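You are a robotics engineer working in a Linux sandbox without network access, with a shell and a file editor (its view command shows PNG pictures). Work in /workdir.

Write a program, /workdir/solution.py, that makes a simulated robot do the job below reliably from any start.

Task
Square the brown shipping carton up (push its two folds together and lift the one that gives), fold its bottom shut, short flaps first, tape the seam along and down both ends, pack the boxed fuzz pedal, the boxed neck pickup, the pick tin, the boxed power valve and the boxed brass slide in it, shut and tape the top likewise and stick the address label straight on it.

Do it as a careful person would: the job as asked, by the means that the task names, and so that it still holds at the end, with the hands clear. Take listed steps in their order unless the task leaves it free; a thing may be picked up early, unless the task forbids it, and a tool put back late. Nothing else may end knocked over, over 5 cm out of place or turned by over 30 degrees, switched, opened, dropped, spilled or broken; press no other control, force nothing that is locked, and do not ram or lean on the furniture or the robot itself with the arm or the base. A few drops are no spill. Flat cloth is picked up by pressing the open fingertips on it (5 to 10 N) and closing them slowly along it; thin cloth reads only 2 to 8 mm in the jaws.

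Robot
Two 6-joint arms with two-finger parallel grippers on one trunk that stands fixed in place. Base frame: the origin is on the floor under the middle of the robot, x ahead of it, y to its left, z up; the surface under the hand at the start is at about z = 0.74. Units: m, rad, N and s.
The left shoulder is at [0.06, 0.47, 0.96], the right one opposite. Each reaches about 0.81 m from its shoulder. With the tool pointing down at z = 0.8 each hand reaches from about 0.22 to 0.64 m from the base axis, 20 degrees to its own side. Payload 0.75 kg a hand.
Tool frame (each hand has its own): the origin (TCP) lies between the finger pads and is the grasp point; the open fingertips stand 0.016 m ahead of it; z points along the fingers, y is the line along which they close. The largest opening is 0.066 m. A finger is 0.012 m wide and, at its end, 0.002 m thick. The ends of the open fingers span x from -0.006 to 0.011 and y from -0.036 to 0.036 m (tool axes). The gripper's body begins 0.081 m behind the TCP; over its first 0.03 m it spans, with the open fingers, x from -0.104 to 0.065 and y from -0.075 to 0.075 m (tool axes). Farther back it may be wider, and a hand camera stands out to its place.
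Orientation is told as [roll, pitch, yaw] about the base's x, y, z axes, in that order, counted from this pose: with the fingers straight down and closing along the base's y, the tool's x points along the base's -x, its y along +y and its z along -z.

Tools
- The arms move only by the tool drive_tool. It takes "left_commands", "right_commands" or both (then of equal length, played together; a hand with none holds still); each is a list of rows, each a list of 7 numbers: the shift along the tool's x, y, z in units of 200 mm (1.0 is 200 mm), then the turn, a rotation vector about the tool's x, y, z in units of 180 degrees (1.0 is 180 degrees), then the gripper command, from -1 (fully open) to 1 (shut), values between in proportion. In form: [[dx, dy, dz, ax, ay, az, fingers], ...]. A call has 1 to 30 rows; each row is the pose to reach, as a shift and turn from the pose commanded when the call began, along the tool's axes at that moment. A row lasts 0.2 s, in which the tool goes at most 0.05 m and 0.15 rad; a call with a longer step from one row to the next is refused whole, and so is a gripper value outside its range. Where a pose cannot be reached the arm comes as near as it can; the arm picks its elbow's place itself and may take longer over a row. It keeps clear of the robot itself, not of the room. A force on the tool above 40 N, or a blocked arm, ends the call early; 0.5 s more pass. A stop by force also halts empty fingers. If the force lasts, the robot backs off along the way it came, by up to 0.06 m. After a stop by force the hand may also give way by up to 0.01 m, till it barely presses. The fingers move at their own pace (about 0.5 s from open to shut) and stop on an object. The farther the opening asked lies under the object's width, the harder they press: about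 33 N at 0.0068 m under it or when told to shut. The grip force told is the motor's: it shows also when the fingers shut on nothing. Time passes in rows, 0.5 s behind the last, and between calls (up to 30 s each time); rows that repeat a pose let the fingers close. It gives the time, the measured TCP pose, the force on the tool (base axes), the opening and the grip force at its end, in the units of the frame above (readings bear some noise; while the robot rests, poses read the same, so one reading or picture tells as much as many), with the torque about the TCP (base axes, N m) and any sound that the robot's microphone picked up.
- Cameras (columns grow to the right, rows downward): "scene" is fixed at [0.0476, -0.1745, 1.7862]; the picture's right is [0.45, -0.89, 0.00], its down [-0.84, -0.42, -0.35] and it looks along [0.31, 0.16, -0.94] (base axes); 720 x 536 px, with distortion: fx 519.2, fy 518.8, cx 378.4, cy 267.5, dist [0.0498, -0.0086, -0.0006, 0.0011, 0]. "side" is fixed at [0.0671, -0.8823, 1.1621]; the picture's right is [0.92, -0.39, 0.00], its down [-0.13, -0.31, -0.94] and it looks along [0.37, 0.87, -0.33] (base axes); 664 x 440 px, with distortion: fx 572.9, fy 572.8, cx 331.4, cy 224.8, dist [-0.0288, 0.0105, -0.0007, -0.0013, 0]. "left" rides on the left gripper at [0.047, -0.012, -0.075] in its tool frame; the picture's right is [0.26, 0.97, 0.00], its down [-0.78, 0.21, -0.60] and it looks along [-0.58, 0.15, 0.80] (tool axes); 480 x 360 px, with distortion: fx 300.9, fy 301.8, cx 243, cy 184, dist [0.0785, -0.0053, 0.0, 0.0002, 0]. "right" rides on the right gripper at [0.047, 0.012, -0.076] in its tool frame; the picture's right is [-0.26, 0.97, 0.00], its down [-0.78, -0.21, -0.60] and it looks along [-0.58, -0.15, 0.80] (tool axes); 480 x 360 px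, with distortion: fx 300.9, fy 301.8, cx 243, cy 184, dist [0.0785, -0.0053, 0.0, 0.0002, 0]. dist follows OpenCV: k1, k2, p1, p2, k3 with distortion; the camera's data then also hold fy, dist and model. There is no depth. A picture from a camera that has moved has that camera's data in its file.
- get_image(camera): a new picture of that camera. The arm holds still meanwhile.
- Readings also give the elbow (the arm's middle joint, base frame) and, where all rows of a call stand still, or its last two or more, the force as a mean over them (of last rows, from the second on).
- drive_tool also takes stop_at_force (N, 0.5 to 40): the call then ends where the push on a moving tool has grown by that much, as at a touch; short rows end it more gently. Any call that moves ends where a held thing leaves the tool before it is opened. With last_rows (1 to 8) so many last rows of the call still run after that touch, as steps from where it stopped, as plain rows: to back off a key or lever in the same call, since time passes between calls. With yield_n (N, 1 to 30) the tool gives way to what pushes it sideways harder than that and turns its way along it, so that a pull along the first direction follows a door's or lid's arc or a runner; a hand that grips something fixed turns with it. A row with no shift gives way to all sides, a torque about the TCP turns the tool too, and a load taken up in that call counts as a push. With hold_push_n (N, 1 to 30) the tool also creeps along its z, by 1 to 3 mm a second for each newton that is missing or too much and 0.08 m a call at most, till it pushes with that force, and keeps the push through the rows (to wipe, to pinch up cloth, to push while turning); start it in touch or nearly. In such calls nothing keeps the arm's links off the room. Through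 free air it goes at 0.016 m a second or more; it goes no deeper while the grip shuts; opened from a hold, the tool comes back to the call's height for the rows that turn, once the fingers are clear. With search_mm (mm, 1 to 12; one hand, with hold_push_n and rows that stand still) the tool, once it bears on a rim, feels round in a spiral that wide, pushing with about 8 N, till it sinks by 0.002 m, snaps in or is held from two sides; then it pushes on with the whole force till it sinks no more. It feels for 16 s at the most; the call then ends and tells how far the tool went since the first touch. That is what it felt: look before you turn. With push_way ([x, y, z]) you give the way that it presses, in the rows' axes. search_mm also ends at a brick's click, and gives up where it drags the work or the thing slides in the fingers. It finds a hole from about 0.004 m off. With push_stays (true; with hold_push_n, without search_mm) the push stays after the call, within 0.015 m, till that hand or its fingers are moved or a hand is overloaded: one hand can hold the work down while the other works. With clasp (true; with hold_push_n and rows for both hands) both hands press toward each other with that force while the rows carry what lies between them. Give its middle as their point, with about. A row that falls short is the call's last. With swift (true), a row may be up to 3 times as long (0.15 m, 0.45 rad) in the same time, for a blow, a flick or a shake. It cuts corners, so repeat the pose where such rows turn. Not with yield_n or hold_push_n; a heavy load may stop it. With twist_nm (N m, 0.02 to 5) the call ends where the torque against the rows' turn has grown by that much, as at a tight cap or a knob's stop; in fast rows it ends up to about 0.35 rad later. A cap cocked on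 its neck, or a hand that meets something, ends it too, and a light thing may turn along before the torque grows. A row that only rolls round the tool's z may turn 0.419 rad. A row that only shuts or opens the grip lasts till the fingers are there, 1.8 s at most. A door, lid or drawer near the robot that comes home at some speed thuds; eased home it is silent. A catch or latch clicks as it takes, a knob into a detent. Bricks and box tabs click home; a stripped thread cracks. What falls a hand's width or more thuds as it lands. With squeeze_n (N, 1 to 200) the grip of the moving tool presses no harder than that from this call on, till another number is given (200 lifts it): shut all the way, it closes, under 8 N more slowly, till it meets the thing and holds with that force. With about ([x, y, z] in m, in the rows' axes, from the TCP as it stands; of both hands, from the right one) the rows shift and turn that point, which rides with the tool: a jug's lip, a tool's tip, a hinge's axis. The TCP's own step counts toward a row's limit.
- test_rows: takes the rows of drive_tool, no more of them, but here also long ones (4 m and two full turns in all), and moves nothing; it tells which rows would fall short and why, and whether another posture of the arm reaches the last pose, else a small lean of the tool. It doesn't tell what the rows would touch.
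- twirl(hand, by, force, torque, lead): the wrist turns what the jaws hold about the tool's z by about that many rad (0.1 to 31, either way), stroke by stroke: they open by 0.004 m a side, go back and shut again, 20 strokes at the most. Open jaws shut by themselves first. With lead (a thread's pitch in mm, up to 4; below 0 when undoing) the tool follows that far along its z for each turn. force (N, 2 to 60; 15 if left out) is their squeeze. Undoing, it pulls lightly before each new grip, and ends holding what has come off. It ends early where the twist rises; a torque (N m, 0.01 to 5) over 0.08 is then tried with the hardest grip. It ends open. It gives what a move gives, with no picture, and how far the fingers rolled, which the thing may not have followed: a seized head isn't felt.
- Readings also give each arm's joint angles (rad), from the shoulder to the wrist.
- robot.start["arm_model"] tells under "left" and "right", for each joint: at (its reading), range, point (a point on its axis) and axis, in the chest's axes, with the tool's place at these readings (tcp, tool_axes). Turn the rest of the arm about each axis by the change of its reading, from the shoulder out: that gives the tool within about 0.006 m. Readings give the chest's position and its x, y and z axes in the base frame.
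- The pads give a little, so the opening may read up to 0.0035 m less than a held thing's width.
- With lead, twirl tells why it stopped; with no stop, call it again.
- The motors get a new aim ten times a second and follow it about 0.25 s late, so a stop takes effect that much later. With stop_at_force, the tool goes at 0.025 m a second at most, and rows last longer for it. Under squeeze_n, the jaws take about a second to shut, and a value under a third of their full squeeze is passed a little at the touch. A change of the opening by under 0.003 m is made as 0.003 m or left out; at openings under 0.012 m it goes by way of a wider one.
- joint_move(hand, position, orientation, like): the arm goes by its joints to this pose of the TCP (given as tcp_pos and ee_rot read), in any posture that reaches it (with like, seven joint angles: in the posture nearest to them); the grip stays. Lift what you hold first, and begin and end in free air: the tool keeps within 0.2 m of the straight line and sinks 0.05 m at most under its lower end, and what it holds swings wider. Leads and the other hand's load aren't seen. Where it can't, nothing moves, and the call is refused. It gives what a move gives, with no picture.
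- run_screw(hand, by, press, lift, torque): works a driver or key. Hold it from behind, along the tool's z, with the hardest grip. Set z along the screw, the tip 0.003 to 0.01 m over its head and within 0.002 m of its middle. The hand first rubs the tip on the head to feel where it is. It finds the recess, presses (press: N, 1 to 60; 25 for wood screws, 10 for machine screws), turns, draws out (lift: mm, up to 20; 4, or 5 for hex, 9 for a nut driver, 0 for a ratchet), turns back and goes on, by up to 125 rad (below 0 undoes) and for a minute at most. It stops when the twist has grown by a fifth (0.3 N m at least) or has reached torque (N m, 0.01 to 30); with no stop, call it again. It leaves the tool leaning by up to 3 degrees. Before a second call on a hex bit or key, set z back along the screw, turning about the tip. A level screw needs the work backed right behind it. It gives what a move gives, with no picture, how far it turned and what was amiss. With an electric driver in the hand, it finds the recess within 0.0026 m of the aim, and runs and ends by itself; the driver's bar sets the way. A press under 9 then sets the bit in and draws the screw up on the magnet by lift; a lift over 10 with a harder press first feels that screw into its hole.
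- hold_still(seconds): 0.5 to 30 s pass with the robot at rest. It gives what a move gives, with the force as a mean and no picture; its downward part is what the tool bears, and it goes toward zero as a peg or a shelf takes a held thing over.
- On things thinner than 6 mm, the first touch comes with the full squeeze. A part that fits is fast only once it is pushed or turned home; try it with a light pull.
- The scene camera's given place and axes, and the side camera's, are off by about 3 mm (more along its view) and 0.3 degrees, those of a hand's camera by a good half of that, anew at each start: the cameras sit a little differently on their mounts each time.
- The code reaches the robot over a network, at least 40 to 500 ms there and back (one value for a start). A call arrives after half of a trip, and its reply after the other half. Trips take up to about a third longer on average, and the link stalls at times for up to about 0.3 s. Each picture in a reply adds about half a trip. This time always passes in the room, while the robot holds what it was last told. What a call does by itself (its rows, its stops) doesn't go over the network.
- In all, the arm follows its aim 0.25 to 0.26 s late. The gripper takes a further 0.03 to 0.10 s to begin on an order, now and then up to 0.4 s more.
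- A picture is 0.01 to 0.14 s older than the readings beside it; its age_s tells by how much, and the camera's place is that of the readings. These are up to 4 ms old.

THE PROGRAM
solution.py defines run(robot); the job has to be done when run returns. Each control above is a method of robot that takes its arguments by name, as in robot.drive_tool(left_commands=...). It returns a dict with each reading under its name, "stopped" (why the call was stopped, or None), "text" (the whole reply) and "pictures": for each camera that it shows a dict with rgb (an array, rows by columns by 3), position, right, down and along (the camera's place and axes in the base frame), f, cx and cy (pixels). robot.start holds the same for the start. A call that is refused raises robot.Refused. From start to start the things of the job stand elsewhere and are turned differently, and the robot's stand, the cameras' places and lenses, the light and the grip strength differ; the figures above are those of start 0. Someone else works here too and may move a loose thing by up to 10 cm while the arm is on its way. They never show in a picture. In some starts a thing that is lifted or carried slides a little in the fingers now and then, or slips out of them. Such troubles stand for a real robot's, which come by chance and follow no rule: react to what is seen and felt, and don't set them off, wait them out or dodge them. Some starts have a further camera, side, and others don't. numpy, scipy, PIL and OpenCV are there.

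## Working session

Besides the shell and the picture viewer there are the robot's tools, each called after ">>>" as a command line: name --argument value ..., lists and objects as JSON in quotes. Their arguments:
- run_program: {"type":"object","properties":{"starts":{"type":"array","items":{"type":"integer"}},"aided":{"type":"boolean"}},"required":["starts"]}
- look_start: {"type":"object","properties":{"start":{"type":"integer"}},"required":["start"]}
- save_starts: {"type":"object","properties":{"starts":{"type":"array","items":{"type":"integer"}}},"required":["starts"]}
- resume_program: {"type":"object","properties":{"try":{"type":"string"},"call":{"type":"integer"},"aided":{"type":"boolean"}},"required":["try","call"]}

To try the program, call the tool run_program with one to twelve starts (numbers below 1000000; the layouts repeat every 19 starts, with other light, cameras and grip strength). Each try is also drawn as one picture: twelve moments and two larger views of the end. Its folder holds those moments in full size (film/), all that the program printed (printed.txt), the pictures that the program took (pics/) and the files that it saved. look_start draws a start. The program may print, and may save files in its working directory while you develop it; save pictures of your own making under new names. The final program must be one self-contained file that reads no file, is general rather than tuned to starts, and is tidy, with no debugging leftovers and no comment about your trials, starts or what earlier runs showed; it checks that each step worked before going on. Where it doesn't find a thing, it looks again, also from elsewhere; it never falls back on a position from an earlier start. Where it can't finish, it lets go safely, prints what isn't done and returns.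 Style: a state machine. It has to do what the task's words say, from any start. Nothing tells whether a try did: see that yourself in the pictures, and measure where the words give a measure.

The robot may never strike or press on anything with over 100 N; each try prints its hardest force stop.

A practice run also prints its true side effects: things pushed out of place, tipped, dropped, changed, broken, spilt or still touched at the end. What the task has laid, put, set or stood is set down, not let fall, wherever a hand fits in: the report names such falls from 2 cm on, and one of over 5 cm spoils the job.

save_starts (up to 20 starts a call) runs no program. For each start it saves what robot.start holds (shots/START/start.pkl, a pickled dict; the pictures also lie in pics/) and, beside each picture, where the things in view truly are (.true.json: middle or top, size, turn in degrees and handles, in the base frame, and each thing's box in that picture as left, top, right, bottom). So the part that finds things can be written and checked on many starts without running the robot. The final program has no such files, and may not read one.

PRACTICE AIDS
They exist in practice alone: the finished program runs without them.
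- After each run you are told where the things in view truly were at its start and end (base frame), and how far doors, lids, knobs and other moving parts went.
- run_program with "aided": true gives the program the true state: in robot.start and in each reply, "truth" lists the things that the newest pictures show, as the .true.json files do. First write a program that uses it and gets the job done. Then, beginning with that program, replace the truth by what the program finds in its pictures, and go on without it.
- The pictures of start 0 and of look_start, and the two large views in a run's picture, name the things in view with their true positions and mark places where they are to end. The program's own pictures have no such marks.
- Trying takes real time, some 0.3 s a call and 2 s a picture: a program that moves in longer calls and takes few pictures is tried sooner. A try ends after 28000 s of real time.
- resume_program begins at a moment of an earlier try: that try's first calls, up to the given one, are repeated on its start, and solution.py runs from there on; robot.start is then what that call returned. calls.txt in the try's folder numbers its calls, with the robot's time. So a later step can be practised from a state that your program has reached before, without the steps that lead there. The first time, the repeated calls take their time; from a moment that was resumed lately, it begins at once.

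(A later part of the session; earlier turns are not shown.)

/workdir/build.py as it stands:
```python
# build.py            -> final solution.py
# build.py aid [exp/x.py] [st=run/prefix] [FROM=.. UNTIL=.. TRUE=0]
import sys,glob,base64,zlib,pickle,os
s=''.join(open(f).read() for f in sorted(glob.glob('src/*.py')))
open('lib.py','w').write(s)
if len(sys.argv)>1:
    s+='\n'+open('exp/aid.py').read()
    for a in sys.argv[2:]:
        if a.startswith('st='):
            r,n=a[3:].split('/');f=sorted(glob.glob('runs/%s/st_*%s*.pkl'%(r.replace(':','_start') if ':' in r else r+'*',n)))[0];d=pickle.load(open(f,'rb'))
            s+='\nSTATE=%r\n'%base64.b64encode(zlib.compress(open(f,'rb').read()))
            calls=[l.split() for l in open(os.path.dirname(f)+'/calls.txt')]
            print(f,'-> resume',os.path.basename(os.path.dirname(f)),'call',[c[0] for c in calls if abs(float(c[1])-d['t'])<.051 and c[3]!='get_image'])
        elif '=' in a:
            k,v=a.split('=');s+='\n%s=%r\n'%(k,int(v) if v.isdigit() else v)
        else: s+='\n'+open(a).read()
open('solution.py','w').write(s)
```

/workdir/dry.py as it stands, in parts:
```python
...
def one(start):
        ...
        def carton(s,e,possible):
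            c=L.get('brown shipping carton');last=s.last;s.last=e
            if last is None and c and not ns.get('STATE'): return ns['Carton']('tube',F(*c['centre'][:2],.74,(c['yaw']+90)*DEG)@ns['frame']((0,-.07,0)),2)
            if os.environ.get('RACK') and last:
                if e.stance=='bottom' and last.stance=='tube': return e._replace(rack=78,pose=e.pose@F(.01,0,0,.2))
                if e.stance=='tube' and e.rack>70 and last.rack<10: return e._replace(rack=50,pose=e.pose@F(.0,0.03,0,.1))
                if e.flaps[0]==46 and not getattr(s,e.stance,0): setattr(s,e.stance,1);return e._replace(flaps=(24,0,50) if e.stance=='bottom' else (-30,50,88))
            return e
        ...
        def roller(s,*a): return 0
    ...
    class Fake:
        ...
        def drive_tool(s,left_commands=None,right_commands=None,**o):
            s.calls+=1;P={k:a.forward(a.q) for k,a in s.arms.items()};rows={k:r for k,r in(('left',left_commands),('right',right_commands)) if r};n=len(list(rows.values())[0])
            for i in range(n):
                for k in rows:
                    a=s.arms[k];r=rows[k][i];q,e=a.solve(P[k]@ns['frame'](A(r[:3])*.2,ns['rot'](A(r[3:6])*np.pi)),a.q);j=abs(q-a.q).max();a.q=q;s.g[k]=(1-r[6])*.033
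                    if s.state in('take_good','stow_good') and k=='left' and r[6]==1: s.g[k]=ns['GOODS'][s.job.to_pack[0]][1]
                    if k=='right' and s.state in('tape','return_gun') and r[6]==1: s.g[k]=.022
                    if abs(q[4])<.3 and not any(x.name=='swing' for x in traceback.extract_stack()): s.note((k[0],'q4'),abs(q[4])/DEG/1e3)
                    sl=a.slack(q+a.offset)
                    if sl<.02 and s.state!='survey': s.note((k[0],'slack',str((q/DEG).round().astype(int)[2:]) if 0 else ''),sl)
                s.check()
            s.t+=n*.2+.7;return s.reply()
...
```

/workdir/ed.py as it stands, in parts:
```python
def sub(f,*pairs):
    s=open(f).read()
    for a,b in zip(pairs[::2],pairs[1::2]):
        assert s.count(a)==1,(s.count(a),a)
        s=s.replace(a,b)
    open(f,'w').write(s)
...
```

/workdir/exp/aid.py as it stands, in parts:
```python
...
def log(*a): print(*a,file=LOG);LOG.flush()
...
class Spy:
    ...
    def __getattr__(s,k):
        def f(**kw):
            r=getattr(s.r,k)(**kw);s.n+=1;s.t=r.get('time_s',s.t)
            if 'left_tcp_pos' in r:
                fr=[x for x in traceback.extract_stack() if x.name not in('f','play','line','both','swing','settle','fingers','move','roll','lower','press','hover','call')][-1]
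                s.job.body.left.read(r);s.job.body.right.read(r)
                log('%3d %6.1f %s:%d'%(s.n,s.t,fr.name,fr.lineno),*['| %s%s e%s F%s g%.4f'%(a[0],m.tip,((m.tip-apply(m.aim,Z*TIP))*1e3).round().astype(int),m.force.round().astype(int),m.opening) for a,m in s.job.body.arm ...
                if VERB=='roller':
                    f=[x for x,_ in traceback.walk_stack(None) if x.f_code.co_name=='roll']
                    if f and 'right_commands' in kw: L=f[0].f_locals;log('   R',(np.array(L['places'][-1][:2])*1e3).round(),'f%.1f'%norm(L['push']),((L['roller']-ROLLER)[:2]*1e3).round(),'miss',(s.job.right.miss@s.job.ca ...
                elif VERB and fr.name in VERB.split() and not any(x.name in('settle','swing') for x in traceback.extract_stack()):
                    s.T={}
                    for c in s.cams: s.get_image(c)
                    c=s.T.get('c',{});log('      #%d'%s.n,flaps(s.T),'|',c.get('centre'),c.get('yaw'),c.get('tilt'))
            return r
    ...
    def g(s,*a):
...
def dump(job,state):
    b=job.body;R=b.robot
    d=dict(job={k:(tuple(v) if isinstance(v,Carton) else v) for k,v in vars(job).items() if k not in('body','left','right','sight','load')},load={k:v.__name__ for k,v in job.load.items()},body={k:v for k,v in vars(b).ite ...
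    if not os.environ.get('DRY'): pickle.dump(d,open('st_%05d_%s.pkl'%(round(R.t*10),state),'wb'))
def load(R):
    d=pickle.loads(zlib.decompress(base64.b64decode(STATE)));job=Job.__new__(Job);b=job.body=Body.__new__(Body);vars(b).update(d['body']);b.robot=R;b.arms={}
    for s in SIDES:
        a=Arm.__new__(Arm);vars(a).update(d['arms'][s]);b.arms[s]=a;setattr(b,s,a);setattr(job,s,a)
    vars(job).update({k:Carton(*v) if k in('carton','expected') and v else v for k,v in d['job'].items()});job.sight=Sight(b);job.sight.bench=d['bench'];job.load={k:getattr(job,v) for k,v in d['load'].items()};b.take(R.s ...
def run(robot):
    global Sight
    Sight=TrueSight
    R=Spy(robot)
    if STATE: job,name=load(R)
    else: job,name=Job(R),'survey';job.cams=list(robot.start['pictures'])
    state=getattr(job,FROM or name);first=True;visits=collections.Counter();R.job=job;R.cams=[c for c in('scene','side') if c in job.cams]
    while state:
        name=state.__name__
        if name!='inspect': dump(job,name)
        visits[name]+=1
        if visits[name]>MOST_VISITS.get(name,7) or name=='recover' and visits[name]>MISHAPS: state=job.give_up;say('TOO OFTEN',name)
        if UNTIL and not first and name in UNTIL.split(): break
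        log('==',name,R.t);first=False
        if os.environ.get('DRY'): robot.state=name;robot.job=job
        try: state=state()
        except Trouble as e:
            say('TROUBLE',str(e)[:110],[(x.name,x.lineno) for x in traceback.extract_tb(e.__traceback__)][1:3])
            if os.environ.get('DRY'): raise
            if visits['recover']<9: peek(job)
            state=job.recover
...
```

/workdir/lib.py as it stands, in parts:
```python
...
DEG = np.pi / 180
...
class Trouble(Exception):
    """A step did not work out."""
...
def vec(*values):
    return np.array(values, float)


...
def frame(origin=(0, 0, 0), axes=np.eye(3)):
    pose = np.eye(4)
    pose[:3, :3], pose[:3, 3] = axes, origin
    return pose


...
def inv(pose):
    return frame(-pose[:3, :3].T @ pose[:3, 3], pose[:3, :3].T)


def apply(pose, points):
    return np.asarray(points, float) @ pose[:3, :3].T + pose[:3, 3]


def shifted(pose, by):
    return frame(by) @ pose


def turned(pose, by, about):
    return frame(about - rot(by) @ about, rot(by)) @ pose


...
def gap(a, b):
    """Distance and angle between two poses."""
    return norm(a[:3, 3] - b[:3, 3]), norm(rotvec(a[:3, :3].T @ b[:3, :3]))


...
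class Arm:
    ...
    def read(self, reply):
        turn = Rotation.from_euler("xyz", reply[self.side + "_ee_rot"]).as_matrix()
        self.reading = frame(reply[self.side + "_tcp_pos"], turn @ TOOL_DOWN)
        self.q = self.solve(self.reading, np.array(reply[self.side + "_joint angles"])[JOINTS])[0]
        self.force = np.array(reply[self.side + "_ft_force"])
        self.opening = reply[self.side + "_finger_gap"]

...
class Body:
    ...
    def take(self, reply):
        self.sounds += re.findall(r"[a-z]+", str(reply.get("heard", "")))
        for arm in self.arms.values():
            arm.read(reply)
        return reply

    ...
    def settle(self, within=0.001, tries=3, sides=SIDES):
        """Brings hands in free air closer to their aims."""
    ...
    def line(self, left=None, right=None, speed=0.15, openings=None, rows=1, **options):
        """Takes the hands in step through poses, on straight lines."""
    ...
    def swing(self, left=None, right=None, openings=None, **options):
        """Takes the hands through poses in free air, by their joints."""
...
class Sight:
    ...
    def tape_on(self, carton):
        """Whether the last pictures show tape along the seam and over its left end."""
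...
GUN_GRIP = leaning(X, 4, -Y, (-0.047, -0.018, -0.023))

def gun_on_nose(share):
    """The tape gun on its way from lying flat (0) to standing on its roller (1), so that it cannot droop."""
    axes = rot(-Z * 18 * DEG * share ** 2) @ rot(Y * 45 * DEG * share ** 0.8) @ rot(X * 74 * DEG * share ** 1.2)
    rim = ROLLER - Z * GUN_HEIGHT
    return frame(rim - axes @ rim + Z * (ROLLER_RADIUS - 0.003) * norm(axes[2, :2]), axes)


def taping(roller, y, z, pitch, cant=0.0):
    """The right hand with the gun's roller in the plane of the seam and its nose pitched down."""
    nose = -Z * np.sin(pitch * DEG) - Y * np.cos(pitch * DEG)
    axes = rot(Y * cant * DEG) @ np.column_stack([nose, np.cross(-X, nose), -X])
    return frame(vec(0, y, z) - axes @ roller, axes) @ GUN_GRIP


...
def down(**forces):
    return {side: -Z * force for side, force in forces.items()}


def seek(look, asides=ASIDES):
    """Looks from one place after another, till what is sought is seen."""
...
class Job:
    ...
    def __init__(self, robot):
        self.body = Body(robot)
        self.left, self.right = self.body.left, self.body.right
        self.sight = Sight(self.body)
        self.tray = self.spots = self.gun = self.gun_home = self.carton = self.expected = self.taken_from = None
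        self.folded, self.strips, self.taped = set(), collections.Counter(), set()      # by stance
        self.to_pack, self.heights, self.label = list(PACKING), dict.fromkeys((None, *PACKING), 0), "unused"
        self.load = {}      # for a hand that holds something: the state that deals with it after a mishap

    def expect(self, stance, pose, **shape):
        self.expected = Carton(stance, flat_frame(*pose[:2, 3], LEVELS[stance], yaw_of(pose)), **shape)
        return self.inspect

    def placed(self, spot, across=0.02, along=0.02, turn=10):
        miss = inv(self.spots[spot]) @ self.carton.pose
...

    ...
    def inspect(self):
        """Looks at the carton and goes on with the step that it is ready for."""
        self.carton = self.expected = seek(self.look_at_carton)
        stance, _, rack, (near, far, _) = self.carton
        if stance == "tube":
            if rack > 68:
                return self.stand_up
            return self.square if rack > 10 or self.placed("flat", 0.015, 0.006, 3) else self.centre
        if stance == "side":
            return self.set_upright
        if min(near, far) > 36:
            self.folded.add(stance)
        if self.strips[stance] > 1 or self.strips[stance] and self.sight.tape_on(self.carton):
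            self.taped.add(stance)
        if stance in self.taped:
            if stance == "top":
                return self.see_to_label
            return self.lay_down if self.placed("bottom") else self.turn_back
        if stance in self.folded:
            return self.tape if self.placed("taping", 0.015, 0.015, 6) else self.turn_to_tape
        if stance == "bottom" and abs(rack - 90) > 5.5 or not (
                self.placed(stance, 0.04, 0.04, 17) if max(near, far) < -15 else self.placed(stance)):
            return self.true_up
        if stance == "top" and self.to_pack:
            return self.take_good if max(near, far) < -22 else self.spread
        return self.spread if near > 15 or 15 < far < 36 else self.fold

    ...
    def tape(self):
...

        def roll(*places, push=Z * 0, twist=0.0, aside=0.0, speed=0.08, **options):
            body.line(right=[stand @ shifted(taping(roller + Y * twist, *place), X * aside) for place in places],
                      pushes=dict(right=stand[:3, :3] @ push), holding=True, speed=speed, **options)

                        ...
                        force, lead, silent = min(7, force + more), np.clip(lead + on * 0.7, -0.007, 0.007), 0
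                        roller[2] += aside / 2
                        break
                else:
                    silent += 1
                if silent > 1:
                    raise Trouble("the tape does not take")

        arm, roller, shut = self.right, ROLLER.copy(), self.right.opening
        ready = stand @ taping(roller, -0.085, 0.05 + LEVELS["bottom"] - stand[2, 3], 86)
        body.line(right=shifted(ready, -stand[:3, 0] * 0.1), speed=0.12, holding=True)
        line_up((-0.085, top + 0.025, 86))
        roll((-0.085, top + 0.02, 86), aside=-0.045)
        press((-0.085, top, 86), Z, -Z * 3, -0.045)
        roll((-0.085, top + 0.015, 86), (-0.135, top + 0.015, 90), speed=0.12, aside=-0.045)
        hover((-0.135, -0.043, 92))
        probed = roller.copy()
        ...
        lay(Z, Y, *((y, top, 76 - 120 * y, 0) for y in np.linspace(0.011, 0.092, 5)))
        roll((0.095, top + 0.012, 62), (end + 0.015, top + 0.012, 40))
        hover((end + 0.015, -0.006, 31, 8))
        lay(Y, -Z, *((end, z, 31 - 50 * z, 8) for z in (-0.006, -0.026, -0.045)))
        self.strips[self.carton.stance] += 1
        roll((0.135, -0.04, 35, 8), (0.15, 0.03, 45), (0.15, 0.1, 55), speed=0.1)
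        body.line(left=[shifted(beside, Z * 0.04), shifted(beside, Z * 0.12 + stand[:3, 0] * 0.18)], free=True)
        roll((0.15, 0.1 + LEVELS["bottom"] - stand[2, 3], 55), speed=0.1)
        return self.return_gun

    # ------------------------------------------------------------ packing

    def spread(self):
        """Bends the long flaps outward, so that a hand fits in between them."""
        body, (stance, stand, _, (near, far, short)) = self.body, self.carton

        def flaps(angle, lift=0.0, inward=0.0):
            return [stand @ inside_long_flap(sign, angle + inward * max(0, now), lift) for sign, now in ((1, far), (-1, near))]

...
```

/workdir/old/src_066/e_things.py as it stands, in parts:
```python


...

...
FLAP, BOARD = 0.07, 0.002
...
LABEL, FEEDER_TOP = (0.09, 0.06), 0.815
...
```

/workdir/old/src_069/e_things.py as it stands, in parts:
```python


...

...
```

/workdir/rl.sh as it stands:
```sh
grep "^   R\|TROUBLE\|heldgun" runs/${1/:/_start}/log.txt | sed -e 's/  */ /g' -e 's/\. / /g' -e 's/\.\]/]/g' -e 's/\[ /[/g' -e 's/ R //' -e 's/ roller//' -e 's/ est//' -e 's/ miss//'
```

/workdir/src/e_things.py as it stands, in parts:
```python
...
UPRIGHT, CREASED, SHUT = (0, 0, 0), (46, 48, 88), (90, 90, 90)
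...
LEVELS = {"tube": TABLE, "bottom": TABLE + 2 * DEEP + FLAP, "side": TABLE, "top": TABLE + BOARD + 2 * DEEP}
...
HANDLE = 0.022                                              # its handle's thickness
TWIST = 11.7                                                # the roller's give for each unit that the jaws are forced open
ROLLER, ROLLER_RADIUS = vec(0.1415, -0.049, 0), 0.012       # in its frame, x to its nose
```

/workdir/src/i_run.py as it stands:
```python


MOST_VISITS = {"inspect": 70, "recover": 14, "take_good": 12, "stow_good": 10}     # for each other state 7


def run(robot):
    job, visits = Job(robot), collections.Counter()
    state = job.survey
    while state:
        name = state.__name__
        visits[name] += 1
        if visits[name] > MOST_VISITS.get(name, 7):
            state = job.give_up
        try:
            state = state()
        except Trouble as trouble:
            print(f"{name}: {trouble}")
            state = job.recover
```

```bash
cd /workdir; cat ed.py; python3 - <<'E'
from ed import *
s=open(J).read()
a=s.index('        def roll(*places, push=Z * 0');b=s.index('        arm, roller, shut = self.right')
c=s.index('        return self.return_gun\n\n    # ------------------------------------------------------------ packing')
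new='''        roller = Roller(body, self.sight, stand)
        roll, hover, lay, low = roller.roll, roller.hover, roller.lay, LEVELS["bottom"] - stand[2, 3]
        body.line(right=shifted(roller.hand((-0.085, 0.05 + low, 86)), -stand[:3, 0] * 0.1), speed=0.12, holding=True)
        roller.line_up((-0.085, top + 0.025, 86))
        roll((-0.085, top + 0.02, 86), aside=-0.045)
        roller.press((-0.085, top, 86), Z, -Z * 3, -0.045)
        roll((-0.085, top + 0.015, 86), (-0.135, top + 0.015, 90), speed=0.12, aside=-0.045)
        hover((-0.135, -0.043, 92))
        probed = roller.point[1]
        lay(-Y, Z, *((-end, z, 84 - 100 * z) for z in (-0.043, -0.025, -0.006)))
        roll((-end - 0.008, -0.004, 86), (-end - 0.008, top + 0.02, 80))
        roller.point[1] = max(probed, (roller.point[1] + probed) / 2)
        roller.line_up((-0.092, top + 0.02, 76))
        lay(Z, Y, *((y, top, 76) for y in np.linspace(-0.092, -0.01, 5)))
        self.expect(self.carton.stance, stand, flaps=SHUT)
        body.line(left=shifted(astride, Z * 0.03 + along * 0.02), speed=0.06)
        body.swing(left=[shifted(astride, Z * 0.07 + along * 0.06 + stand[:3, 0] * 0.1),
                         shifted(beside, Z * 0.04 + stand[:3, 0] * 0.03)])
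        body.line(left=shifted(beside, Z * 0.015), free=True)
        body.settle(sides=["left"])
        body.line(left=beside, speed=0.05, pushes=down(left=10))
        lay(Z, Y, *((y, top, 76 - 120 * y) for y in np.linspace(0.011, 0.092, 5)))
        roll((0.095, top + 0.012, 62), (end + 0.015, top + 0.012, 40))
        hover((end + 0.012, -0.002, 31, 8))
        lay(Y, -Z, *((end, z, 31 - 50 * z, 8) for z in (-0.004, -0.026, -0.047)))
        self.strips[self.carton.stance] += 1
        self.unchecked = True
        roll((0.135, -0.04, 35, 8), (0.15, 0.03, 45), (0.15, 0.1, 55), speed=0.1)
        body.line(left=[shifted(beside, Z * 0.04), shifted(beside, Z * 0.12 + stand[:3, 0] * 0.18)], free=True)
        roll((0.15, 0.1 + low, 55), speed=0.1)
'''
s=s[:a]+new+s[c:]
s=s.replace('''        return self.return_gun

    # ------------------------------------------------------------ packing''','''        return self.return_gun

    def check_tape(self):
        """Has the seam taped again where the pictures show a gap."""
        self.unchecked, stance = False, self.carton.stance
        if self.sight.tape_on(self.carton) or self.strips[stance] > 2:
            self.taped.add(stance)
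        return self.next_step

    # ------------------------------------------------------------ packing''')
open(J,'w').write(s)
sub(J,'''        """Looks at the carton and goes on with the step that it is ready for."""
        self.carton = self.expected = seek(self.look_at_carton)
''','''        self.carton = self.expected = seek(self.look_at_carton)
        return self.next_step

    def next_step(self):
        """Goes on with the step that the carton is ready for."""
''','''        if self.strips[stance] > 1 or self.strips[stance] and self.sight.tape_on(self.carton):
            self.taped.add(stance)
''','''        if self.unchecked:
            return self.check_tape if self.placed("bottom") else self.turn_back
''','''        self.to_pack, self.heights,''','''        self.unchecked = False      # whether a strip of tape has been laid and not yet looked at
        self.to_pack, self.heights,''')
open('src/g_roller.py','w').write('''

# ---------------------------------------------------------------- the tape gun in the hand

class Roller:
    """Works the tape gun by its roller. A place is (y, z, pitch) or (y, z, pitch, cant) in the carton's frame."""

    def __init__(self, body, sight, stand):
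        self.body, self.arm, self.sight, self.stand = body, body.right, sight, stand
        self.point = ROLLER.copy()      # in the gun's frame, as sight and touch have corrected it
        self.shut = self.arm.opening

    def hand(self, place, twist=0.0, aside=0.0):
        return self.stand @ shifted(taping(self.point, *place), X * aside) @ gun_grip(twist)

    def roll(self, *places, push=Z * 0, twist=0.0, aside=0.0, speed=0.08, **options):
        self.arm.point = apply(inv(gun_grip(twist)), self.point)
        self.body.line(right=[self.hand(place, twist, aside) for place in places], holding=True, speed=speed,
                       pushes=dict(right=self.stand[:3, :3] @ push), **options)

    def hover(self, place):
        self.roll(place, speed=0.12, free=True)
        self.body.settle(0.002, sides=["right"])

    def line_up(self, place):
        """Holds the roller over the seam, and sees from the other hand how far it hangs to the side."""
        self.hover(place)
        self.point[2] -= self.sight.roller(self.stand, self.arm.pose @ inv(GUN_GRIP) @ frame(self.point - ROLLER))

    def press(self, place, normal, push, aside=0.0):
        """Presses at a place on a face, and tells whether tape is heard to come off the roll.

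        The handle pries the jaws open as it twists, and the wrist makes up for that.
        How far the hand is held off the face tells where the roller is."""
        arm, face = self.arm, normal @ taping(self.point, *place)[:3, :3]
        self.body.sounds = []

        def twist():
            return np.sign(face[1]) * TWIST * max(0, arm.opening - self.shut)

        for _ in range(5):
            self.roll(place, push=push, twist=twist(), aside=aside, speed=0.05, rows=2)
            miss = apply(inv(self.stand) @ arm.pose @ inv(gun_grip(twist())), self.point) - (aside, *place[:2])
            if abs(twist()) > 35 * DEG or normal[2] and abs(miss[1]) > 0.015:
                raise Trouble("the roller is caught")
            self.point[:2] -= face[:2] * np.clip(miss @ normal, -0.008, 0.008)
            if "rip" in self.body.sounds or abs(miss @ normal) < 0.002:
                break
        return "rip" in self.body.sounds

    def lay(self, normal, way, *places):
        """Presses the tape on stretch by stretch, harder and a little off the place wherever it does not take."""
        force, lead, side, silent = 6 - 0.5 * abs(normal[1]), 0.0, -0.006 * abs(normal[1]), 0
        for y, z, *angles in places:
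            for more, on, aside in ((0, 0, 0), (0.7, 0.007, -0.006), (1, -0.005, 0.008), (1, 0.003, -0.012), (2, 0.01, 0)):
                place = *(vec(y, z) + way[1:] * (lead + on)), *angles
                if self.press(place, normal, way - normal * (force + more), side + aside):
                    force, lead, silent = min(7, force + more), np.clip(lead + on * 0.7, -0.007, 0.007), 0
                    side += aside * 0.7
                    break
            else:
                silent += 1
            if silent > 1:
                raise Trouble("the tape does not take")
''')
sub(P,'''    """The right hand with the gun's roller in the plane of the seam and its nose pitched down."""''','''    """The tape gun with its roller in the plane of the seam and its nose pitched down."""''',
'axes) @ GUN_GRIP','axes)','''def gun_on_nose(share):''','''def gun_grip(twist):
    """The right hand on the handle of a gun that has twisted in the jaws."""
    return turned(GUN_GRIP, -Z * twist, GUN_GRIP[:3, 3])


def gun_on_nose(share):''')
sub('src/e_things.py',"TWIST = 11.7                                                # the roller's give for each unit that the jaws are forced open","TWIST = 61                                                  # the gun's turn (rad) for each m that it pries the jaws open")
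sub('src/i_run.py','"inspect": 70,','"inspect": 70, "next_step": 80, "turn_to_tape": 12, "turn_back": 12,')
sub(AID,"if name!='inspect': dump(job,name)","if name not in('inspect','next_step'): dump(job,name)","log('==',name,R.t);first=False","first=False\n        if name!='next_step': log('==',name,R.t)",
"((L['roller']-ROLLER)[:2]*1e3).round()","((L['self'].point-ROLLER)*1e3).round(),'a%.0f'%(L['aside']*1e3)",
"vars(job).update({k:","job.unchecked=False;vars(job).update({k:")
E
grep -n "'lay'\|'press'" exp/aid.py dry.py | cut -c1-60; python3 build.py aid; SRC=0 python3 dry.py 0 4 7 11 13 15 16
```

```text
def sub(f,*pairs):
    s=open(f).read()
    for a,b in zip(pairs[::2],pairs[1::2]):
        assert s.count(a)==1,(s.count(a),a)
        s=s.replace(a,b)
    open(f,'w').write(s)
J='src/h_job.py';P='src/g_poses.py';B='src/b_arm.py';S='src/f2_sight.py';AID='exp/aid.py'
E='src/f1_edges.py'
exp/aid.py:20:                fr=[x for x in traceback.extra
dry.py:67:            fr=[x for x in traceback.extract_stack
start 0 [0.33  0.322] dry ok: 758 s, 378 calls
    square r-finger-gun 2@1376
    stand_up r-cam-gun 2@1444
    fold hands 3@1515
    lay_down r-rail-gun 6@1449
    set_upright l-cam-slide 6@1449
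    stow_goodT l-rail-wall1 2@1750; l-finger-wall0 5@1758; l-finger-wall3 2@1750; l-finger-wall4 3@1758; l-finger-wall1 4@1758; l-rail-wall4 5@1750
    foldT hands 3@1515
    take_labelT r-finger-feeder -0@1788
    stick_labelT hands 1@1822
start 4 [0.48  0.322] dry ok: 767 s, 379 calls
    fold hands 3@1515; r-slack- 10@1510; l-slack- 5@1558
    tape r-slack- 16@1589
    set_upright r-rail-gun 4@1444
    stow_goodT l-rail-wall1 2@1750; l-finger-wall0 5@1758; l-finger-wall3 2@1750; l-finger-wall4 3@1758; l-finger-wall1 4@1758; l-rail-wall4 5@1750
    foldT hands 3@1515; r-slack- 11@1510
    tapeT r-slack- 16@1589
    take_labelT r-finger-feeder -0@1788
    stick_labelT hands 1@1822
start 7 [0.43  0.272] dry ok: 765 s, 381 calls
    fold hands 3@1515
    stow_goodT l-rail-wall1 2@1750; l-finger-wall0 5@1758; l-finger-wall3 2@1750; l-finger-wall4 3@1758; l-finger-wall1 4@1758; l-rail-wall4 5@1750
    foldT hands 3@1515
    take_labelT r-finger-feeder -0@1788
    stick_labelT hands 1@1822
start 11 [0.43  0.272] dry ok: 765 s, 381 calls
    fold hands 3@1515
    stow_goodT l-rail-wall1 2@1750; l-finger-wall0 5@1758; l-finger-wall3 2@1750; l-finger-wall4 3@1758; l-finger-wall1 4@1758; l-rail-wall4 5@1750
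    foldT hands 3@1515
    take_labelT r-finger-feeder -0@1788
    stick_labelT hands 1@1822
start 13 [0.43  0.222] dry ok: 769 s, 382 calls
    fold hands 3@1515
    tape r-slack- 18@1589
    stow_goodT l-rail-wall1 2@1750; l-finger-wall0 5@1758; l-slack- 1@1748; l-d405-wall7 6@1759; l-finger-wall3 2@1750; l-finger-wall4 3@1758; l-finger-wall1 4@1758; l-rail-wall4 5@1750
    foldT hands 3@1515
    tapeT r-slack- 18@1589
    take_labelT r-finger-feeder -0@1788
    stick_labelT hands 1@1822
start 15 [0.33  0.272] dry ok: 763 s, 379 calls
    stand_up r-cam-gun 2@1444
    fold hands 3@1515
    set_upright l-cam-slide 6@1449
    stow_goodT l-rail-wall1 2@1750; l-finger-wall0 5@1758; l-finger-wall3 2@1750; l-finger-wall4 3@1758; l-finger-wall1 4@1758; l-rail-wall4 5@1750
    foldT hands 3@1515
    take_labelT r-finger-feeder -0@1788
    stick_labelT hands 1@1822
start 16 [0.33  0.372] dry ok: 761 s, 378 calls
    centre l-q4 17@1353
    stand_up r-cam-gun 2@1444
    fold hands 3@1515
    set_upright r-rail-gun 4@1444
    stow_goodT l-rail-wall1 2@1750; l-finger-wall0 5@1758; l-finger-wall3 2@1750; l-finger-wall4 3@1758; l-finger-wall1 4@1758; l-rail-wall4 5@1750
    foldT hands 3@1515
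    take_labelT r-finger-feeder -0@1788
    stick_labelT hands 1@1822
```

```bash
cd /workdir; python3 - <<'E'
from ed import *
sub('dry.py',"and r[6]==1: s.g[k]=.022","and r[6]==1: s.g[k]=.022+.008*bool(os.environ.get('TW') and any(x.f_code.co_name=='press' and x.f_locals['normal'][1] for x,_ in traceback.walk_stack(None)))")
E
TW=1 SRC=0 python3 dry.py 0 4 7 13 15 16 2 5 | grep -i "start\|tape\|Error\|Reach"; python3 build.py aid st=099:44/02211_tape UNTIL="lay_down recover" VERB=roller
```

```text
start 0 [0.33  0.322] dry ok: 768 s, 378 calls
    tape r-gun-carton -32@1643
    tapeT r-gun-carton -32@1643
start 4 [0.48  0.322] dry ok: 777 s, 379 calls
    tape r-slack- 16@1589; r-gun-carton -32@1643
    tapeT r-slack- 16@1589; r-gun-carton -32@1643
start 7 [0.43  0.272] dry ok: 776 s, 381 calls
    tape r-gun-carton -32@1643
    tapeT r-gun-carton -32@1643
start 13 [0.43  0.222] dry ok: 779 s, 382 calls
    tape r-slack- 18@1589; r-gun-carton -32@1643
    tapeT r-slack- 18@1589; r-gun-carton -32@1643
start 15 [0.33  0.272] dry ok: 773 s, 379 calls
    tape r-gun-carton -32@1643
    tapeT r-gun-carton -32@1643
start 16 [0.33  0.372] dry ok: 772 s, 378 calls
    tape r-gun-carton -32@1643
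    tapeT r-gun-carton -32@1643
start 2 [0.38  0.222] dry ok: 778 s, 382 calls
    tape r-gun-carton -32@1643
    tapeT r-gun-carton -32@1643
start 5 [0.33  0.372] dry ok: 772 s, 378 calls
    tape r-gun-carton -32@1643
    tapeT r-gun-carton -32@1643
runs/099_start44/st_02211_tape.pkl -> resume 099_start44 call ['140']
```

>>> resume_program --try "099_start44" --call 140 --aided true

```text
start 44: the program ran to its end; ended at 384 s after 135 calls; force stops 0; side effects: none; picture: runs/102_start44/film.png
truly, at the start (base frame, m): boxed fuzz pedal middle [0.415, 0.407, 0.768], turned -88.0 degrees; brown shipping carton inside top [0.303, 0.139, 0.813], turned -116.0 degrees; boxed neck pickup middle [0.332, 0.412, 0.759], turned -93.0 degrees; pick tin middle [0.25, 0.422, 0.754], turned -85.0 degrees; boxed power valve middle [0.395, 0.309, 0.762], turned 1.0 degrees; boxed brass slide middle [0.265, 0.32, 0.759], turned -4.0 degrees; address label middle [0.262, -0.35, 0.815], turned -90.0 degrees; brown shipping carton back wall middle [0.282, -0.006, 0.751], turned to 178.0 degrees (shut 90.0, open 0.0); order tray middle [0.33, 0.372, 0.746], turned -90.0 degrees; patch plug middle [0.448, 0.516, 0.75], turned -90.0 degrees; brown shipping carton right wall middle [0.268, -0.034, 0.744], turned to 2.0 degrees (shut 90.0, open 0.0); brown shipping carton back bottom flap middle [0.204, 0.031, 0.751], turned to 0.0 degrees (shut 90.0, open 0.0); brown shipping carton back top flap middle [0.359, -0.044, 0.751], turned to 0.0 degrees (shut 90.0, open 0.0); patch plug middle [0.448, 0.556, 0.75], turned -90.0 degrees; brown shipping carton right top flap middle [0.343, -0.07, 0.744], turned to -0.0 degrees (shut 90.0, open 0.0); patch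 plug middle [0.448, 0.588, 0.75], turned -90.0 degrees
truly, at the end (base frame, m): brown shipping carton middle [0.305, -0.001, 0.861], turned -88.0 degrees; boxed fuzz pedal middle [0.415, 0.407, 0.768], turned -88.0 degrees; brown shipping carton inside top [0.377, 0.002, 0.906], turned -88.0 degrees; boxed neck pickup middle [0.332, 0.412, 0.759], turned -93.0 degrees; pick tin middle [0.25, 0.422, 0.754], turned -85.0 degrees; boxed power valve middle [0.395, 0.309, 0.762], turned 1.0 degrees; boxed brass slide middle [0.265, 0.32, 0.759], turned -4.0 degrees; address label middle [0.262, -0.35, 0.815], turned -90.0 degrees; brown shipping carton right bottom flap middle [0.38, -0.066, 0.908], turned to 89.9 degrees (shut 90.0, open 0.0); brown shipping carton left bottom flap middle [0.373, 0.066, 0.908], turned to 89.9 degrees (shut 90.0, open 0.0); brown shipping carton left wall middle [0.373, 0.102, 0.861], turned to 88.6 degrees (shut 90.0, open 0.0); brown shipping carton right wall middle [0.38, -0.102, 0.861], turned to 88.6 degrees (shut 90.0, open 0.0); brown shipping carton front bottom flap middle [0.34, 0.0, 0.912], turned to 90.2 degrees (shut 90.0, open 0.0); brown shipping carton back bottom flap middle [0.413, 0.0, 0.912], turned to 90.2 degrees (shut 90.0, open 0.0); label feeder middle [0.3, -0.35, 0.777], turned -90.0 degrees; red tape gun middle [0.357, -0.213, 0.769], turned -3.0 degrees
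truly, parts that move: brown shipping carton back wall turns from 90 (shut) to 0 (open) degrees: 178 at the start, 91.3 to 178 on the way, 91.4 at the end; brown shipping carton right wall turns from 90 (shut) to 0 (open) degrees: 2 at the start, 2 to 88.6 on the way, 88.6 at the end; brown shipping carton back bottom flap turns from 90 (shut) to 0 (open) degrees: 0 at the start, 0 to 90.3 on the way, 90.2 at the end; brown shipping carton back top flap turns from 90 (shut) to 0 (open) degrees: 0 at the start, 0 to 1.2 on the way, 0.1 at the end; brown shipping carton right top flap turns from 90 (shut) to 0 (open) degrees: -0 at the start, -0 to -0 on the way, -0 at the end; brown shipping carton front bottom flap turns from 90 (shut) to 0 (open) degrees: 43.8 at the start, 43.8 to 90.3 on the way, 90.2 at the end; brown shipping carton left bottom flap turns from 90 (shut) to 0 (open) degrees: 87.4 at the start, 87.4 to 90 on the way, 89.9 at the end; brown shipping carton right bottom flap turns from 90 (shut) to 0 (open) degrees: 87.9 at the start, 87.9 to 90 on the way, 89.9 at the end
```

```bash
cd /workdir; r=$(ls runs | tail -1); echo $r; bash rl.sh ${r/_start/:}; grep "\*" runs/$r/log.txt; OMP_NUM_THREADS=1 python3 tp2.py ${r/_start/:}
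```

```text
102_start44
[-85 38] f0.0 [0 0 0] a0 [-1 -6] [6 -81 30] p87 g22.1 
[-85 34] f0.0 [0 0 -1] a-45 [-1 -1] [-35 -80 30] p87 g22.1 
[-85 14] f3.0 [0 0 -1] a-45 [-1 3] [-39 -79 15] p88 g22.1 
[-85 14] f3.0 [3 -0 -1] a-45 [-1 -0] [-41 -80 14] p87 g21.8 
[-135 28] f0.0 [3 -0 -1] a-45 [-1 1] [-43 -131 30] p91 g21.8 
[-135 -43] f0.0 [3 -0 -1] a0 [2 -2] [6 -128 -44] p93 g21.8 
[-115 -43] f5.6 [3 -0 -1] a-6 [14 2] [6 -111 -43] p88 g22.7 rip
[-115 -25] f5.6 [3 7 -1] a-6 [10 2] [6 -111 -27] p85 g23.5 rip
[-115 -6] f5.6 [3 8 -1] a-6 [10 -0] [7 -112 -11] p82 g24.1 rip
[-124 34] f0.0 [3 11 -1] a0 [-1 -1] [16 -110 25] p80 g21.6 
[-92 34] f0.0 [3 5 -1] a0 [0 1] [18 -84 29] p76 g21.6 
[-92 14] f6.1 [3 5 -17] a0 [6 7] [6 -78 15] p77 g21.6 rip
[-72 14] f6.1 [10 4 -17] a0 [6 -0] [2 -57 14] p77 g21.6 rip
[-51 14] f6.1 [10 4 -17] a0 [5 -0] [-1 -39 14] p77 g21.6 rip
[-30 14] f6.1 [10 4 -17] a0 [3 0] [1 -18 14] p77 g21.6 rip
[-10 14] f6.1 [10 4 -17] a0 [4 -0] [-0 4 14] p78 g21.6 rip
[11 14] f6.1 [10 4 -17] a0 [5 -0] [-1 25 15] p76 g21.6 rip
[31 14] f6.1 [10 4 -17] a0 [5 0] [-0 44 14] p74 g21.6 rip
[52 14] f6.1 [10 4 -17] a0 [6 0] [-2 66 14] p71 g21.6 rip
[72 14] f6.1 [10 4 -17] a0 [4 0] [-1 86 14] p69 g21.6 rip
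[92 14] f6.1 [11 4 -17] a0 [5 0] [1 112 10] p67 g21.6 rip
[130 26] f0.0 [11 3 -17] a0 [-2 3] [-1 139 24] p40 g21.6 
[128 -2] f0.0 [11 3 -17] a0 [-3 4] [9 136 -4] p31 g21.6 
[115 -4] f5.6 [11 3 -17] a-6 [-12 -1] [3 123 -21] p36 g22.4 
[115 -4] f5.6 [4 -1 -17] a-6 [-11 -2] [4 123 -29] p39 g23.5 
[115 -4] f5.6 [2 -2 -17] a-6 [-8 -2] [4 121 -28] p38 g24.4 
[115 -11] f6.3 [2 -2 -17] a-12 [-9 -1] [-0 120 -36] p39 g25.8 rip
[115 -31] f6.3 [3 -1 -17] a-10 [-7 1] [-1 119 -49] p38 g26.9 rip
[115 -52] f6.3 [5 -0 -17] a-10 [-5 1] [1 117 -64] p37 g27.4 
[115 -59] f7.0 [4 -1 -17] a-16 [-6 1] [-3 110 -66] p34 g27.7 
[115 -59] f7.0 [1 -3 -17] a-16 [-1 -1] [-3 112 -69] p35 g27.7 
[115 -47] f7.3 [0 -3 -17] a-2 [-2 -3] [10 112 -61] p36 g28.3 
[115 -47] f7.3 [2 -2 -17] a-2 [-4 -4] [10 107 -56] p34 g28.6 
[115 -47] f7.3 [1 -3 -17] a-2 [-1 -5] [10 106 -55] p33 g28.6 
[115 -55] f7.3 [-0 -3 -17] a-22 [-4 -1] [-8 104 -59] p33 g28.6 
[115 -55] f7.3 [-3 -5 -17] a-22 [0 -1] [-5 104 -59] p33 g28.6 
[115 -62] f8.3 [-3 -5 -17] a-10 [-0 0] [4 105 -66] p33 g28.6 
[150 100] f0.0 [-3 -5 -17] a0 [-1 -2] [9 189 70] p70 g25.5 snap
[150 100] f0.0 [-3 -5 -17] a0 [-1 0] [10 187 72] p70 g25.5 
  *check_unmoved None q 0.37 0.37
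  *gun [ 0.35  -0.218  0.771] -3 q 0.51 0.51
  *roller 1 q 0.31 0.53
  *roller 16 q 0.31 0.49
  *carton bottom [ 0.398 -0.002] 72 r89 [90 90 90] q 0.49
  *check_unmoved None q 0.49 0.49
  *carton bottom [ 0.38  -0.002] 2 r89 [90 90 90] q 0.46
  *tape_on True q
```

```bash
cd /workdir; python3 - <<'E'
from ed import *
R='src/g_roller.py'
sub(J,"roller.point[1] = max(probed, (roller.point[1] + probed) / 2)","roller.point[1] = probed","np.linspace(-0.092, -0.01, 5)","np.linspace(-0.091, -0.01, 5)","np.linspace(0.011, 0.092, 5)","np.linspace(0.01, 0.091, 5)")
sub(R,"return np.sign(face[1]) * TWIST * max(0, arm.opening - self.shut)","return normal[1] * (PLAY + TWIST * max(0, arm.opening - self.shut))",
"way - normal * (force + more)","-normal * (force + more)",
"if abs(twist()) > 35 * DEG or normal[2] and abs(miss[1]) > 0.015:","if arm.opening > self.shut + (0.004 if normal[2] else 0.01) or normal[2] and abs(miss[1]) > 0.015:")
sub('src/e_things.py',"TWIST = 61                                                  # the gun's turn (rad) for each m that it pries the jaws open","PLAY, TWIST = 2.5 * DEG, 58                                 # its turn under load, and for each m that it pries the jaws open")
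E
cp v/a.png v/b.png; python3 build.py aid st=099:44/02211_tape UNTIL="lay_down recover" VERB=roller
```

```text
runs/099_start44/st_02211_tape.pkl -> resume 099_start44 call ['140']
```

>>> resume_program --try "099_start44" --call 140 --aided true

```text
start 44: the program ran to its end; ended at 356 s after 150 calls; force stops 0; side effects: mo carton back bottom is still touched; mo gun is still touched; picture: runs/103_start44/film.png
truly, at the start (base frame, m): boxed fuzz pedal middle [0.415, 0.407, 0.768], turned -88.0 degrees; brown shipping carton inside top [0.303, 0.139, 0.813], turned -116.0 degrees; boxed neck pickup middle [0.332, 0.412, 0.759], turned -93.0 degrees; pick tin middle [0.25, 0.422, 0.754], turned -85.0 degrees; boxed power valve middle [0.395, 0.309, 0.762], turned 1.0 degrees; boxed brass slide middle [0.265, 0.32, 0.759], turned -4.0 degrees; address label middle [0.262, -0.35, 0.815], turned -90.0 degrees; brown shipping carton back wall middle [0.282, -0.006, 0.751], turned to 178.0 degrees (shut 90.0, open 0.0); order tray middle [0.33, 0.372, 0.746], turned -90.0 degrees; patch plug middle [0.448, 0.516, 0.75], turned -90.0 degrees; brown shipping carton right wall middle [0.268, -0.034, 0.744], turned to 2.0 degrees (shut 90.0, open 0.0); brown shipping carton back bottom flap middle [0.204, 0.031, 0.751], turned to 0.0 degrees (shut 90.0, open 0.0); brown shipping carton back top flap middle [0.359, -0.044, 0.751], turned to 0.0 degrees (shut 90.0, open 0.0); patch plug middle [0.448, 0.556, 0.75], turned -90.0 degrees; brown shipping carton right top flap middle [0.343, -0.07, 0.744], turned to -0.0 degrees (shut 90.0, open 0.0); patch plug middle [0.448, 0.588, 0.75], turned -90.0 degrees
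truly, at the end (base frame, m): brown shipping carton middle [0.354, -0.072, 0.861], turned -23.0 degrees; boxed fuzz pedal middle [0.415, 0.407, 0.768], turned -88.0 degrees; brown shipping carton inside top [0.382, -0.006, 0.906], turned -23.0 degrees; boxed neck pickup middle [0.332, 0.412, 0.759], turned -93.0 degrees; pick tin middle [0.25, 0.422, 0.754], turned -85.0 degrees; boxed power valve middle [0.395, 0.309, 0.762], turned 1.0 degrees; boxed brass slide middle [0.265, 0.32, 0.759], turned -4.0 degrees; address label middle [0.262, -0.35, 0.815], turned -90.0 degrees; brown shipping carton back bottom flap middle [0.4, 0.026, 0.912], turned to 90.3 degrees (shut 90.0, open 0.0); brown shipping carton back wall middle [0.414, 0.058, 0.861], turned to 91.4 degrees (shut 90.0, open 0.0); red tape gun middle [0.234, 0.062, 0.98], turned -28.0 degrees; brown shipping carton left bottom flap middle [0.323, 0.019, 0.908], turned to 89.9 degrees (shut 90.0, open 0.0); brown shipping carton front bottom flap middle [0.368, -0.04, 0.912], turned to 90.2 degrees (shut 90.0, open 0.0); brown shipping carton right bottom flap middle [0.445, -0.032, 0.908], turned to 89.9 degrees (shut 90.0, open 0.0); brown shipping carton left wall middle [0.29, 0.033, 0.861], turned to 88.6 degrees (shut 90.0, open 0.0); brown shipping carton right wall middle [0.478, -0.047, 0.861], turned to 88.6 degrees (shut 90.0, open 0.0)
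truly, parts that move: brown shipping carton back wall turns from 90 (shut) to 0 (open) degrees: 178 at the start, 91.3 to 178 on the way, 91.4 at the end; brown shipping carton right wall turns from 90 (shut) to 0 (open) degrees: 2 at the start, 2 to 88.6 on the way, 88.6 at the end; brown shipping carton back bottom flap turns from 90 (shut) to 0 (open) degrees: 0 at the start, 0 to 90.3 on the way, 90.3 at the end; brown shipping carton back top flap turns from 90 (shut) to 0 (open) degrees: 0 at the start, 0 to 1.2 on the way, 0.2 at the end; brown shipping carton right top flap turns from 90 (shut) to 0 (open) degrees: -0 at the start, -0 to -0 on the way, -0 at the end; brown shipping carton front bottom flap turns from 90 (shut) to 0 (open) degrees: 43.8 at the start, 43.8 to 90.3 on the way, 90.2 at the end; brown shipping carton left bottom flap turns from 90 (shut) to 0 (open) degrees: 87.4 at the start, 87.4 to 90 on the way, 89.9 at the end; brown shipping carton right bottom flap turns from 90 (shut) to 0 (open) degrees: 87.9 at the start, 87.9 to 90 on the way, 89.9 at the end
TROUBLE the tape does not take [('tape', 1658), ('lay', 1178)]
  @ 150  backB=90 backW=91 frontB=90 leftB=90 leftW=89 rightB=90 rightW=89 | [0.354, -0.072, 0.861] -23.0 90
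```

```bash
cd /workdir; r=$(ls runs | tail -1); echo $r; bash rl.sh ${r/_start/:} | tail -n +6; grep "\*roller\|tape_on" runs/$r/log.txt; OMP_NUM_THREADS=1 python3 tp2.py 102 ${r/_start/:}
```

```text
103_start44
[-135 -43] f0.0 [2 -0 -6] a0 [2 2] [7 -128 -39] p93 g22.1 
[-115 -43] f5.5 [2 -0 -6] a-6 [14 3] [9 -112 -43] p87 g22.1 
[-115 -43] f5.5 [3 8 -6] a-6 [12 2] [10 -113 -43] p85 g22.7 
[-115 -43] f5.5 [3 16 -6] a-6 [13 2] [8 -113 -45] p83 g22.7 
[-115 -43] f5.5 [3 24 -6] a-6 [10 2] [7 -111 -44] p81 g23.0 rip
[-115 -25] f5.5 [3 32 -6] a-6 [9 -0] [6 -113 -28] p77 g23.2 rip
[-115 -6] f5.5 [4 40 -6] a-6 [8 -1] [5 -112 -9] p73 g23.8 rip
[-124 34] f0.0 [4 48 -6] a0 [2 0] [13 -67 23] p81 g21.8 rip
[-92 34] f0.0 [4 -0 -6] a0 [-3 -0] [9 -89 30] p77 g21.8 
[-91 14] f6.0 [4 -0 -16] a0 [0 4] [3 -83 14] p78 g21.8 
[-91 14] f6.0 [8 -1 -16] a0 [0 -0] [3 -84 14] p78 g21.8 
[-84 14] f6.7 [8 -1 -16] a-6 [-1 0] [-3 -76 14] p78 g21.8 rip
[-66 14] f6.7 [8 -1 -16] a-4 [-1 -0] [-0 -59 14] p77 g21.8 rip
[-46 14] f6.7 [8 -1 -16] a-4 [-3 -0] [-0 -41 15] p77 g21.6 rip
[-25 14] f6.7 [8 -1 -16] a-4 [-4 -0] [-4 -23 15] p77 g21.6 rip
[-5 14] f6.7 [8 -1 -16] a-4 [-2 -0] [-2 -3 15] p76 g21.6 rip
[10 14] f6.0 [8 -1 -16] a0 [-1 -0] [-1 17 15] p76 g21.6 rip
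[30 14] f6.0 [8 -1 -16] a0 [0 0] [-0 36 14] p73 g21.6 rip
[50 14] f6.0 [8 -1 -16] a0 [-0 0] [0 57 14] p71 g21.6 rip
[71 14] f6.0 [8 -1 -16] a0 [-1 0] [-0 75 14] p68 g21.8 rip
[91 14] f6.0 [8 -1 -16] a0 [0 -0] [1 96 15] p66 g21.6 rip
[130 26] f0.0 [8 -1 -16] a0 [-0 3] [0 136 29] p39 g21.6 
[128 -2] f0.0 [8 -1 -16] a0 [-1 4] [11 133 1] p31 g21.6 
[115 -4] f5.5 [8 -1 -16] a-6 [-14 3] [3 122 -19] p37 g22.4 
[115 -4] f5.5 [1 -5 -16] a-6 [-14 3] [1 120 -25] p39 g23.0 
[115 -4] f5.5 [-6 -9 -16] a-6 [-14 3] [-1 121 -33] p43 g23.2 
[115 -4] f5.5 [-13 -13 -16] a-6 [-14 2] [-1 121 -39] p46 g23.8 
[115 -4] f5.5 [-20 -18 -16] a-6 [-12 2] [-3 120 -44] p48 g23.8 snap
[115 -11] f6.2 [-26 -22 -16] a-12 [-9 5] [-9 120 -50] p49 g24.4 
[115 -11] f6.2 [-33 -26 -16] a-12 [-9 5] [-11 121 -54] p52 g24.6 
[115 -11] f6.2 [-40 -30 -16] a-12 [-4 6] [-13 120 -55] p53 g24.9 
[115 -11] f6.2 [-46 -33 -16] a-12 [-5 7] [-13 120 -58] p55 g25.2 
[115 -11] f6.2 [-52 -37 -16] a-12 [-0 8] [-14 121 -58] p56 g25.2 
[115 1] f6.5 [-52 -37 -16] a2 [-6 4] [-2 121 -53] p59 g26.0 
[115 1] f6.5 [-59 -41 -16] a2 [-6 8] [-1 122 -51] p61 g26.0 
[115 1] f6.5 [-64 -44 -16] a2 [-1 8] [1 123 -52] p61 g26.0 
[115 -7] f6.5 [-64 -45 -16] a-18 [-2 17] [-18 123 -52] p62 g26.3 
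[115 -7] f6.5 [-68 -47 -16] a-18 [1 17] [-19 125 -53] p63 g26.3 
[115 -14] f7.5 [-67 -46 -16] a-6 [3 18] [-5 128 -58] p63 g26.3 
[115 -14] f7.5 [-65 -45 -16] a-6 [-0 18] [-5 127 -58] p63 g26.3 
[115 -26] f5.5 [-65 -45 -16] a-6 [7 21] [-2 135 -68] p64 g26.6 
[115 -26] f5.5 [-61 -42 -16] a-6 [4 18] [-5 142 -71] p66 g26.6 
[115 -26] f5.5 [-58 -41 -16] a-6 [1 17] [-5 141 -73] p65 g26.6 
[115 -33] f6.2 [-57 -40 -16] a-12 [4 18] [-9 147 -79] p65 g26.6 
[115 -33] f6.2 [-53 -38 -16] a-12 [0 18] [-9 146 -80] p65 g26.6 
[115 -21] f6.5 [-53 -38 -16] a2 [-3 11] [0 143 -75] p65 g26.3 
[115 -29] f6.5 [-54 -38 -16] a-18 [-1 18] [-15 138 -74] p63 g26.3 
[115 -36] f7.5 [-55 -39 -16] a-6 [5 18] [-6 143 -80] p63 g26.3 
[115 -36] f7.5 [-51 -36 -16] a-6 [-0 19] [-5 142 -80] p63 g26.3 
TROUBLE the tape does not take [('tape', 1658), ('lay', 1178)]
  *roller 6 q 0.30 0.50
  *roller 10 q 0.31 0.45
```

View /workdir/v/a.png

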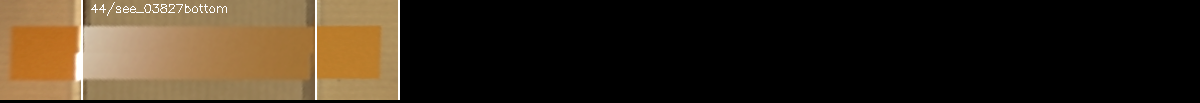

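```bash
cd /workdir; python3 - <<'E'
from ed import *
R='src/g_roller.py'
sub(R,"return normal[1] * (PLAY","return -normal[1] * (PLAY",
"""            self.point[:2] -= face[:2] * np.clip(miss @ normal, -0.008, 0.008)
""","""            self.point[:2] -= face[:2] * np.clip(miss @ normal, -0.008, 0.008)
            self.point[:2] = np.clip(self.point, ROLLER - 0.025, ROLLER + 0.025)[:2]
""")
E
python3 build.py aid st=099:44/02211_tape UNTIL="lay_down recover" VERB=roller
```

```text
runs/099_start44/st_02211_tape.pkl -> resume 099_start44 call ['140']
```

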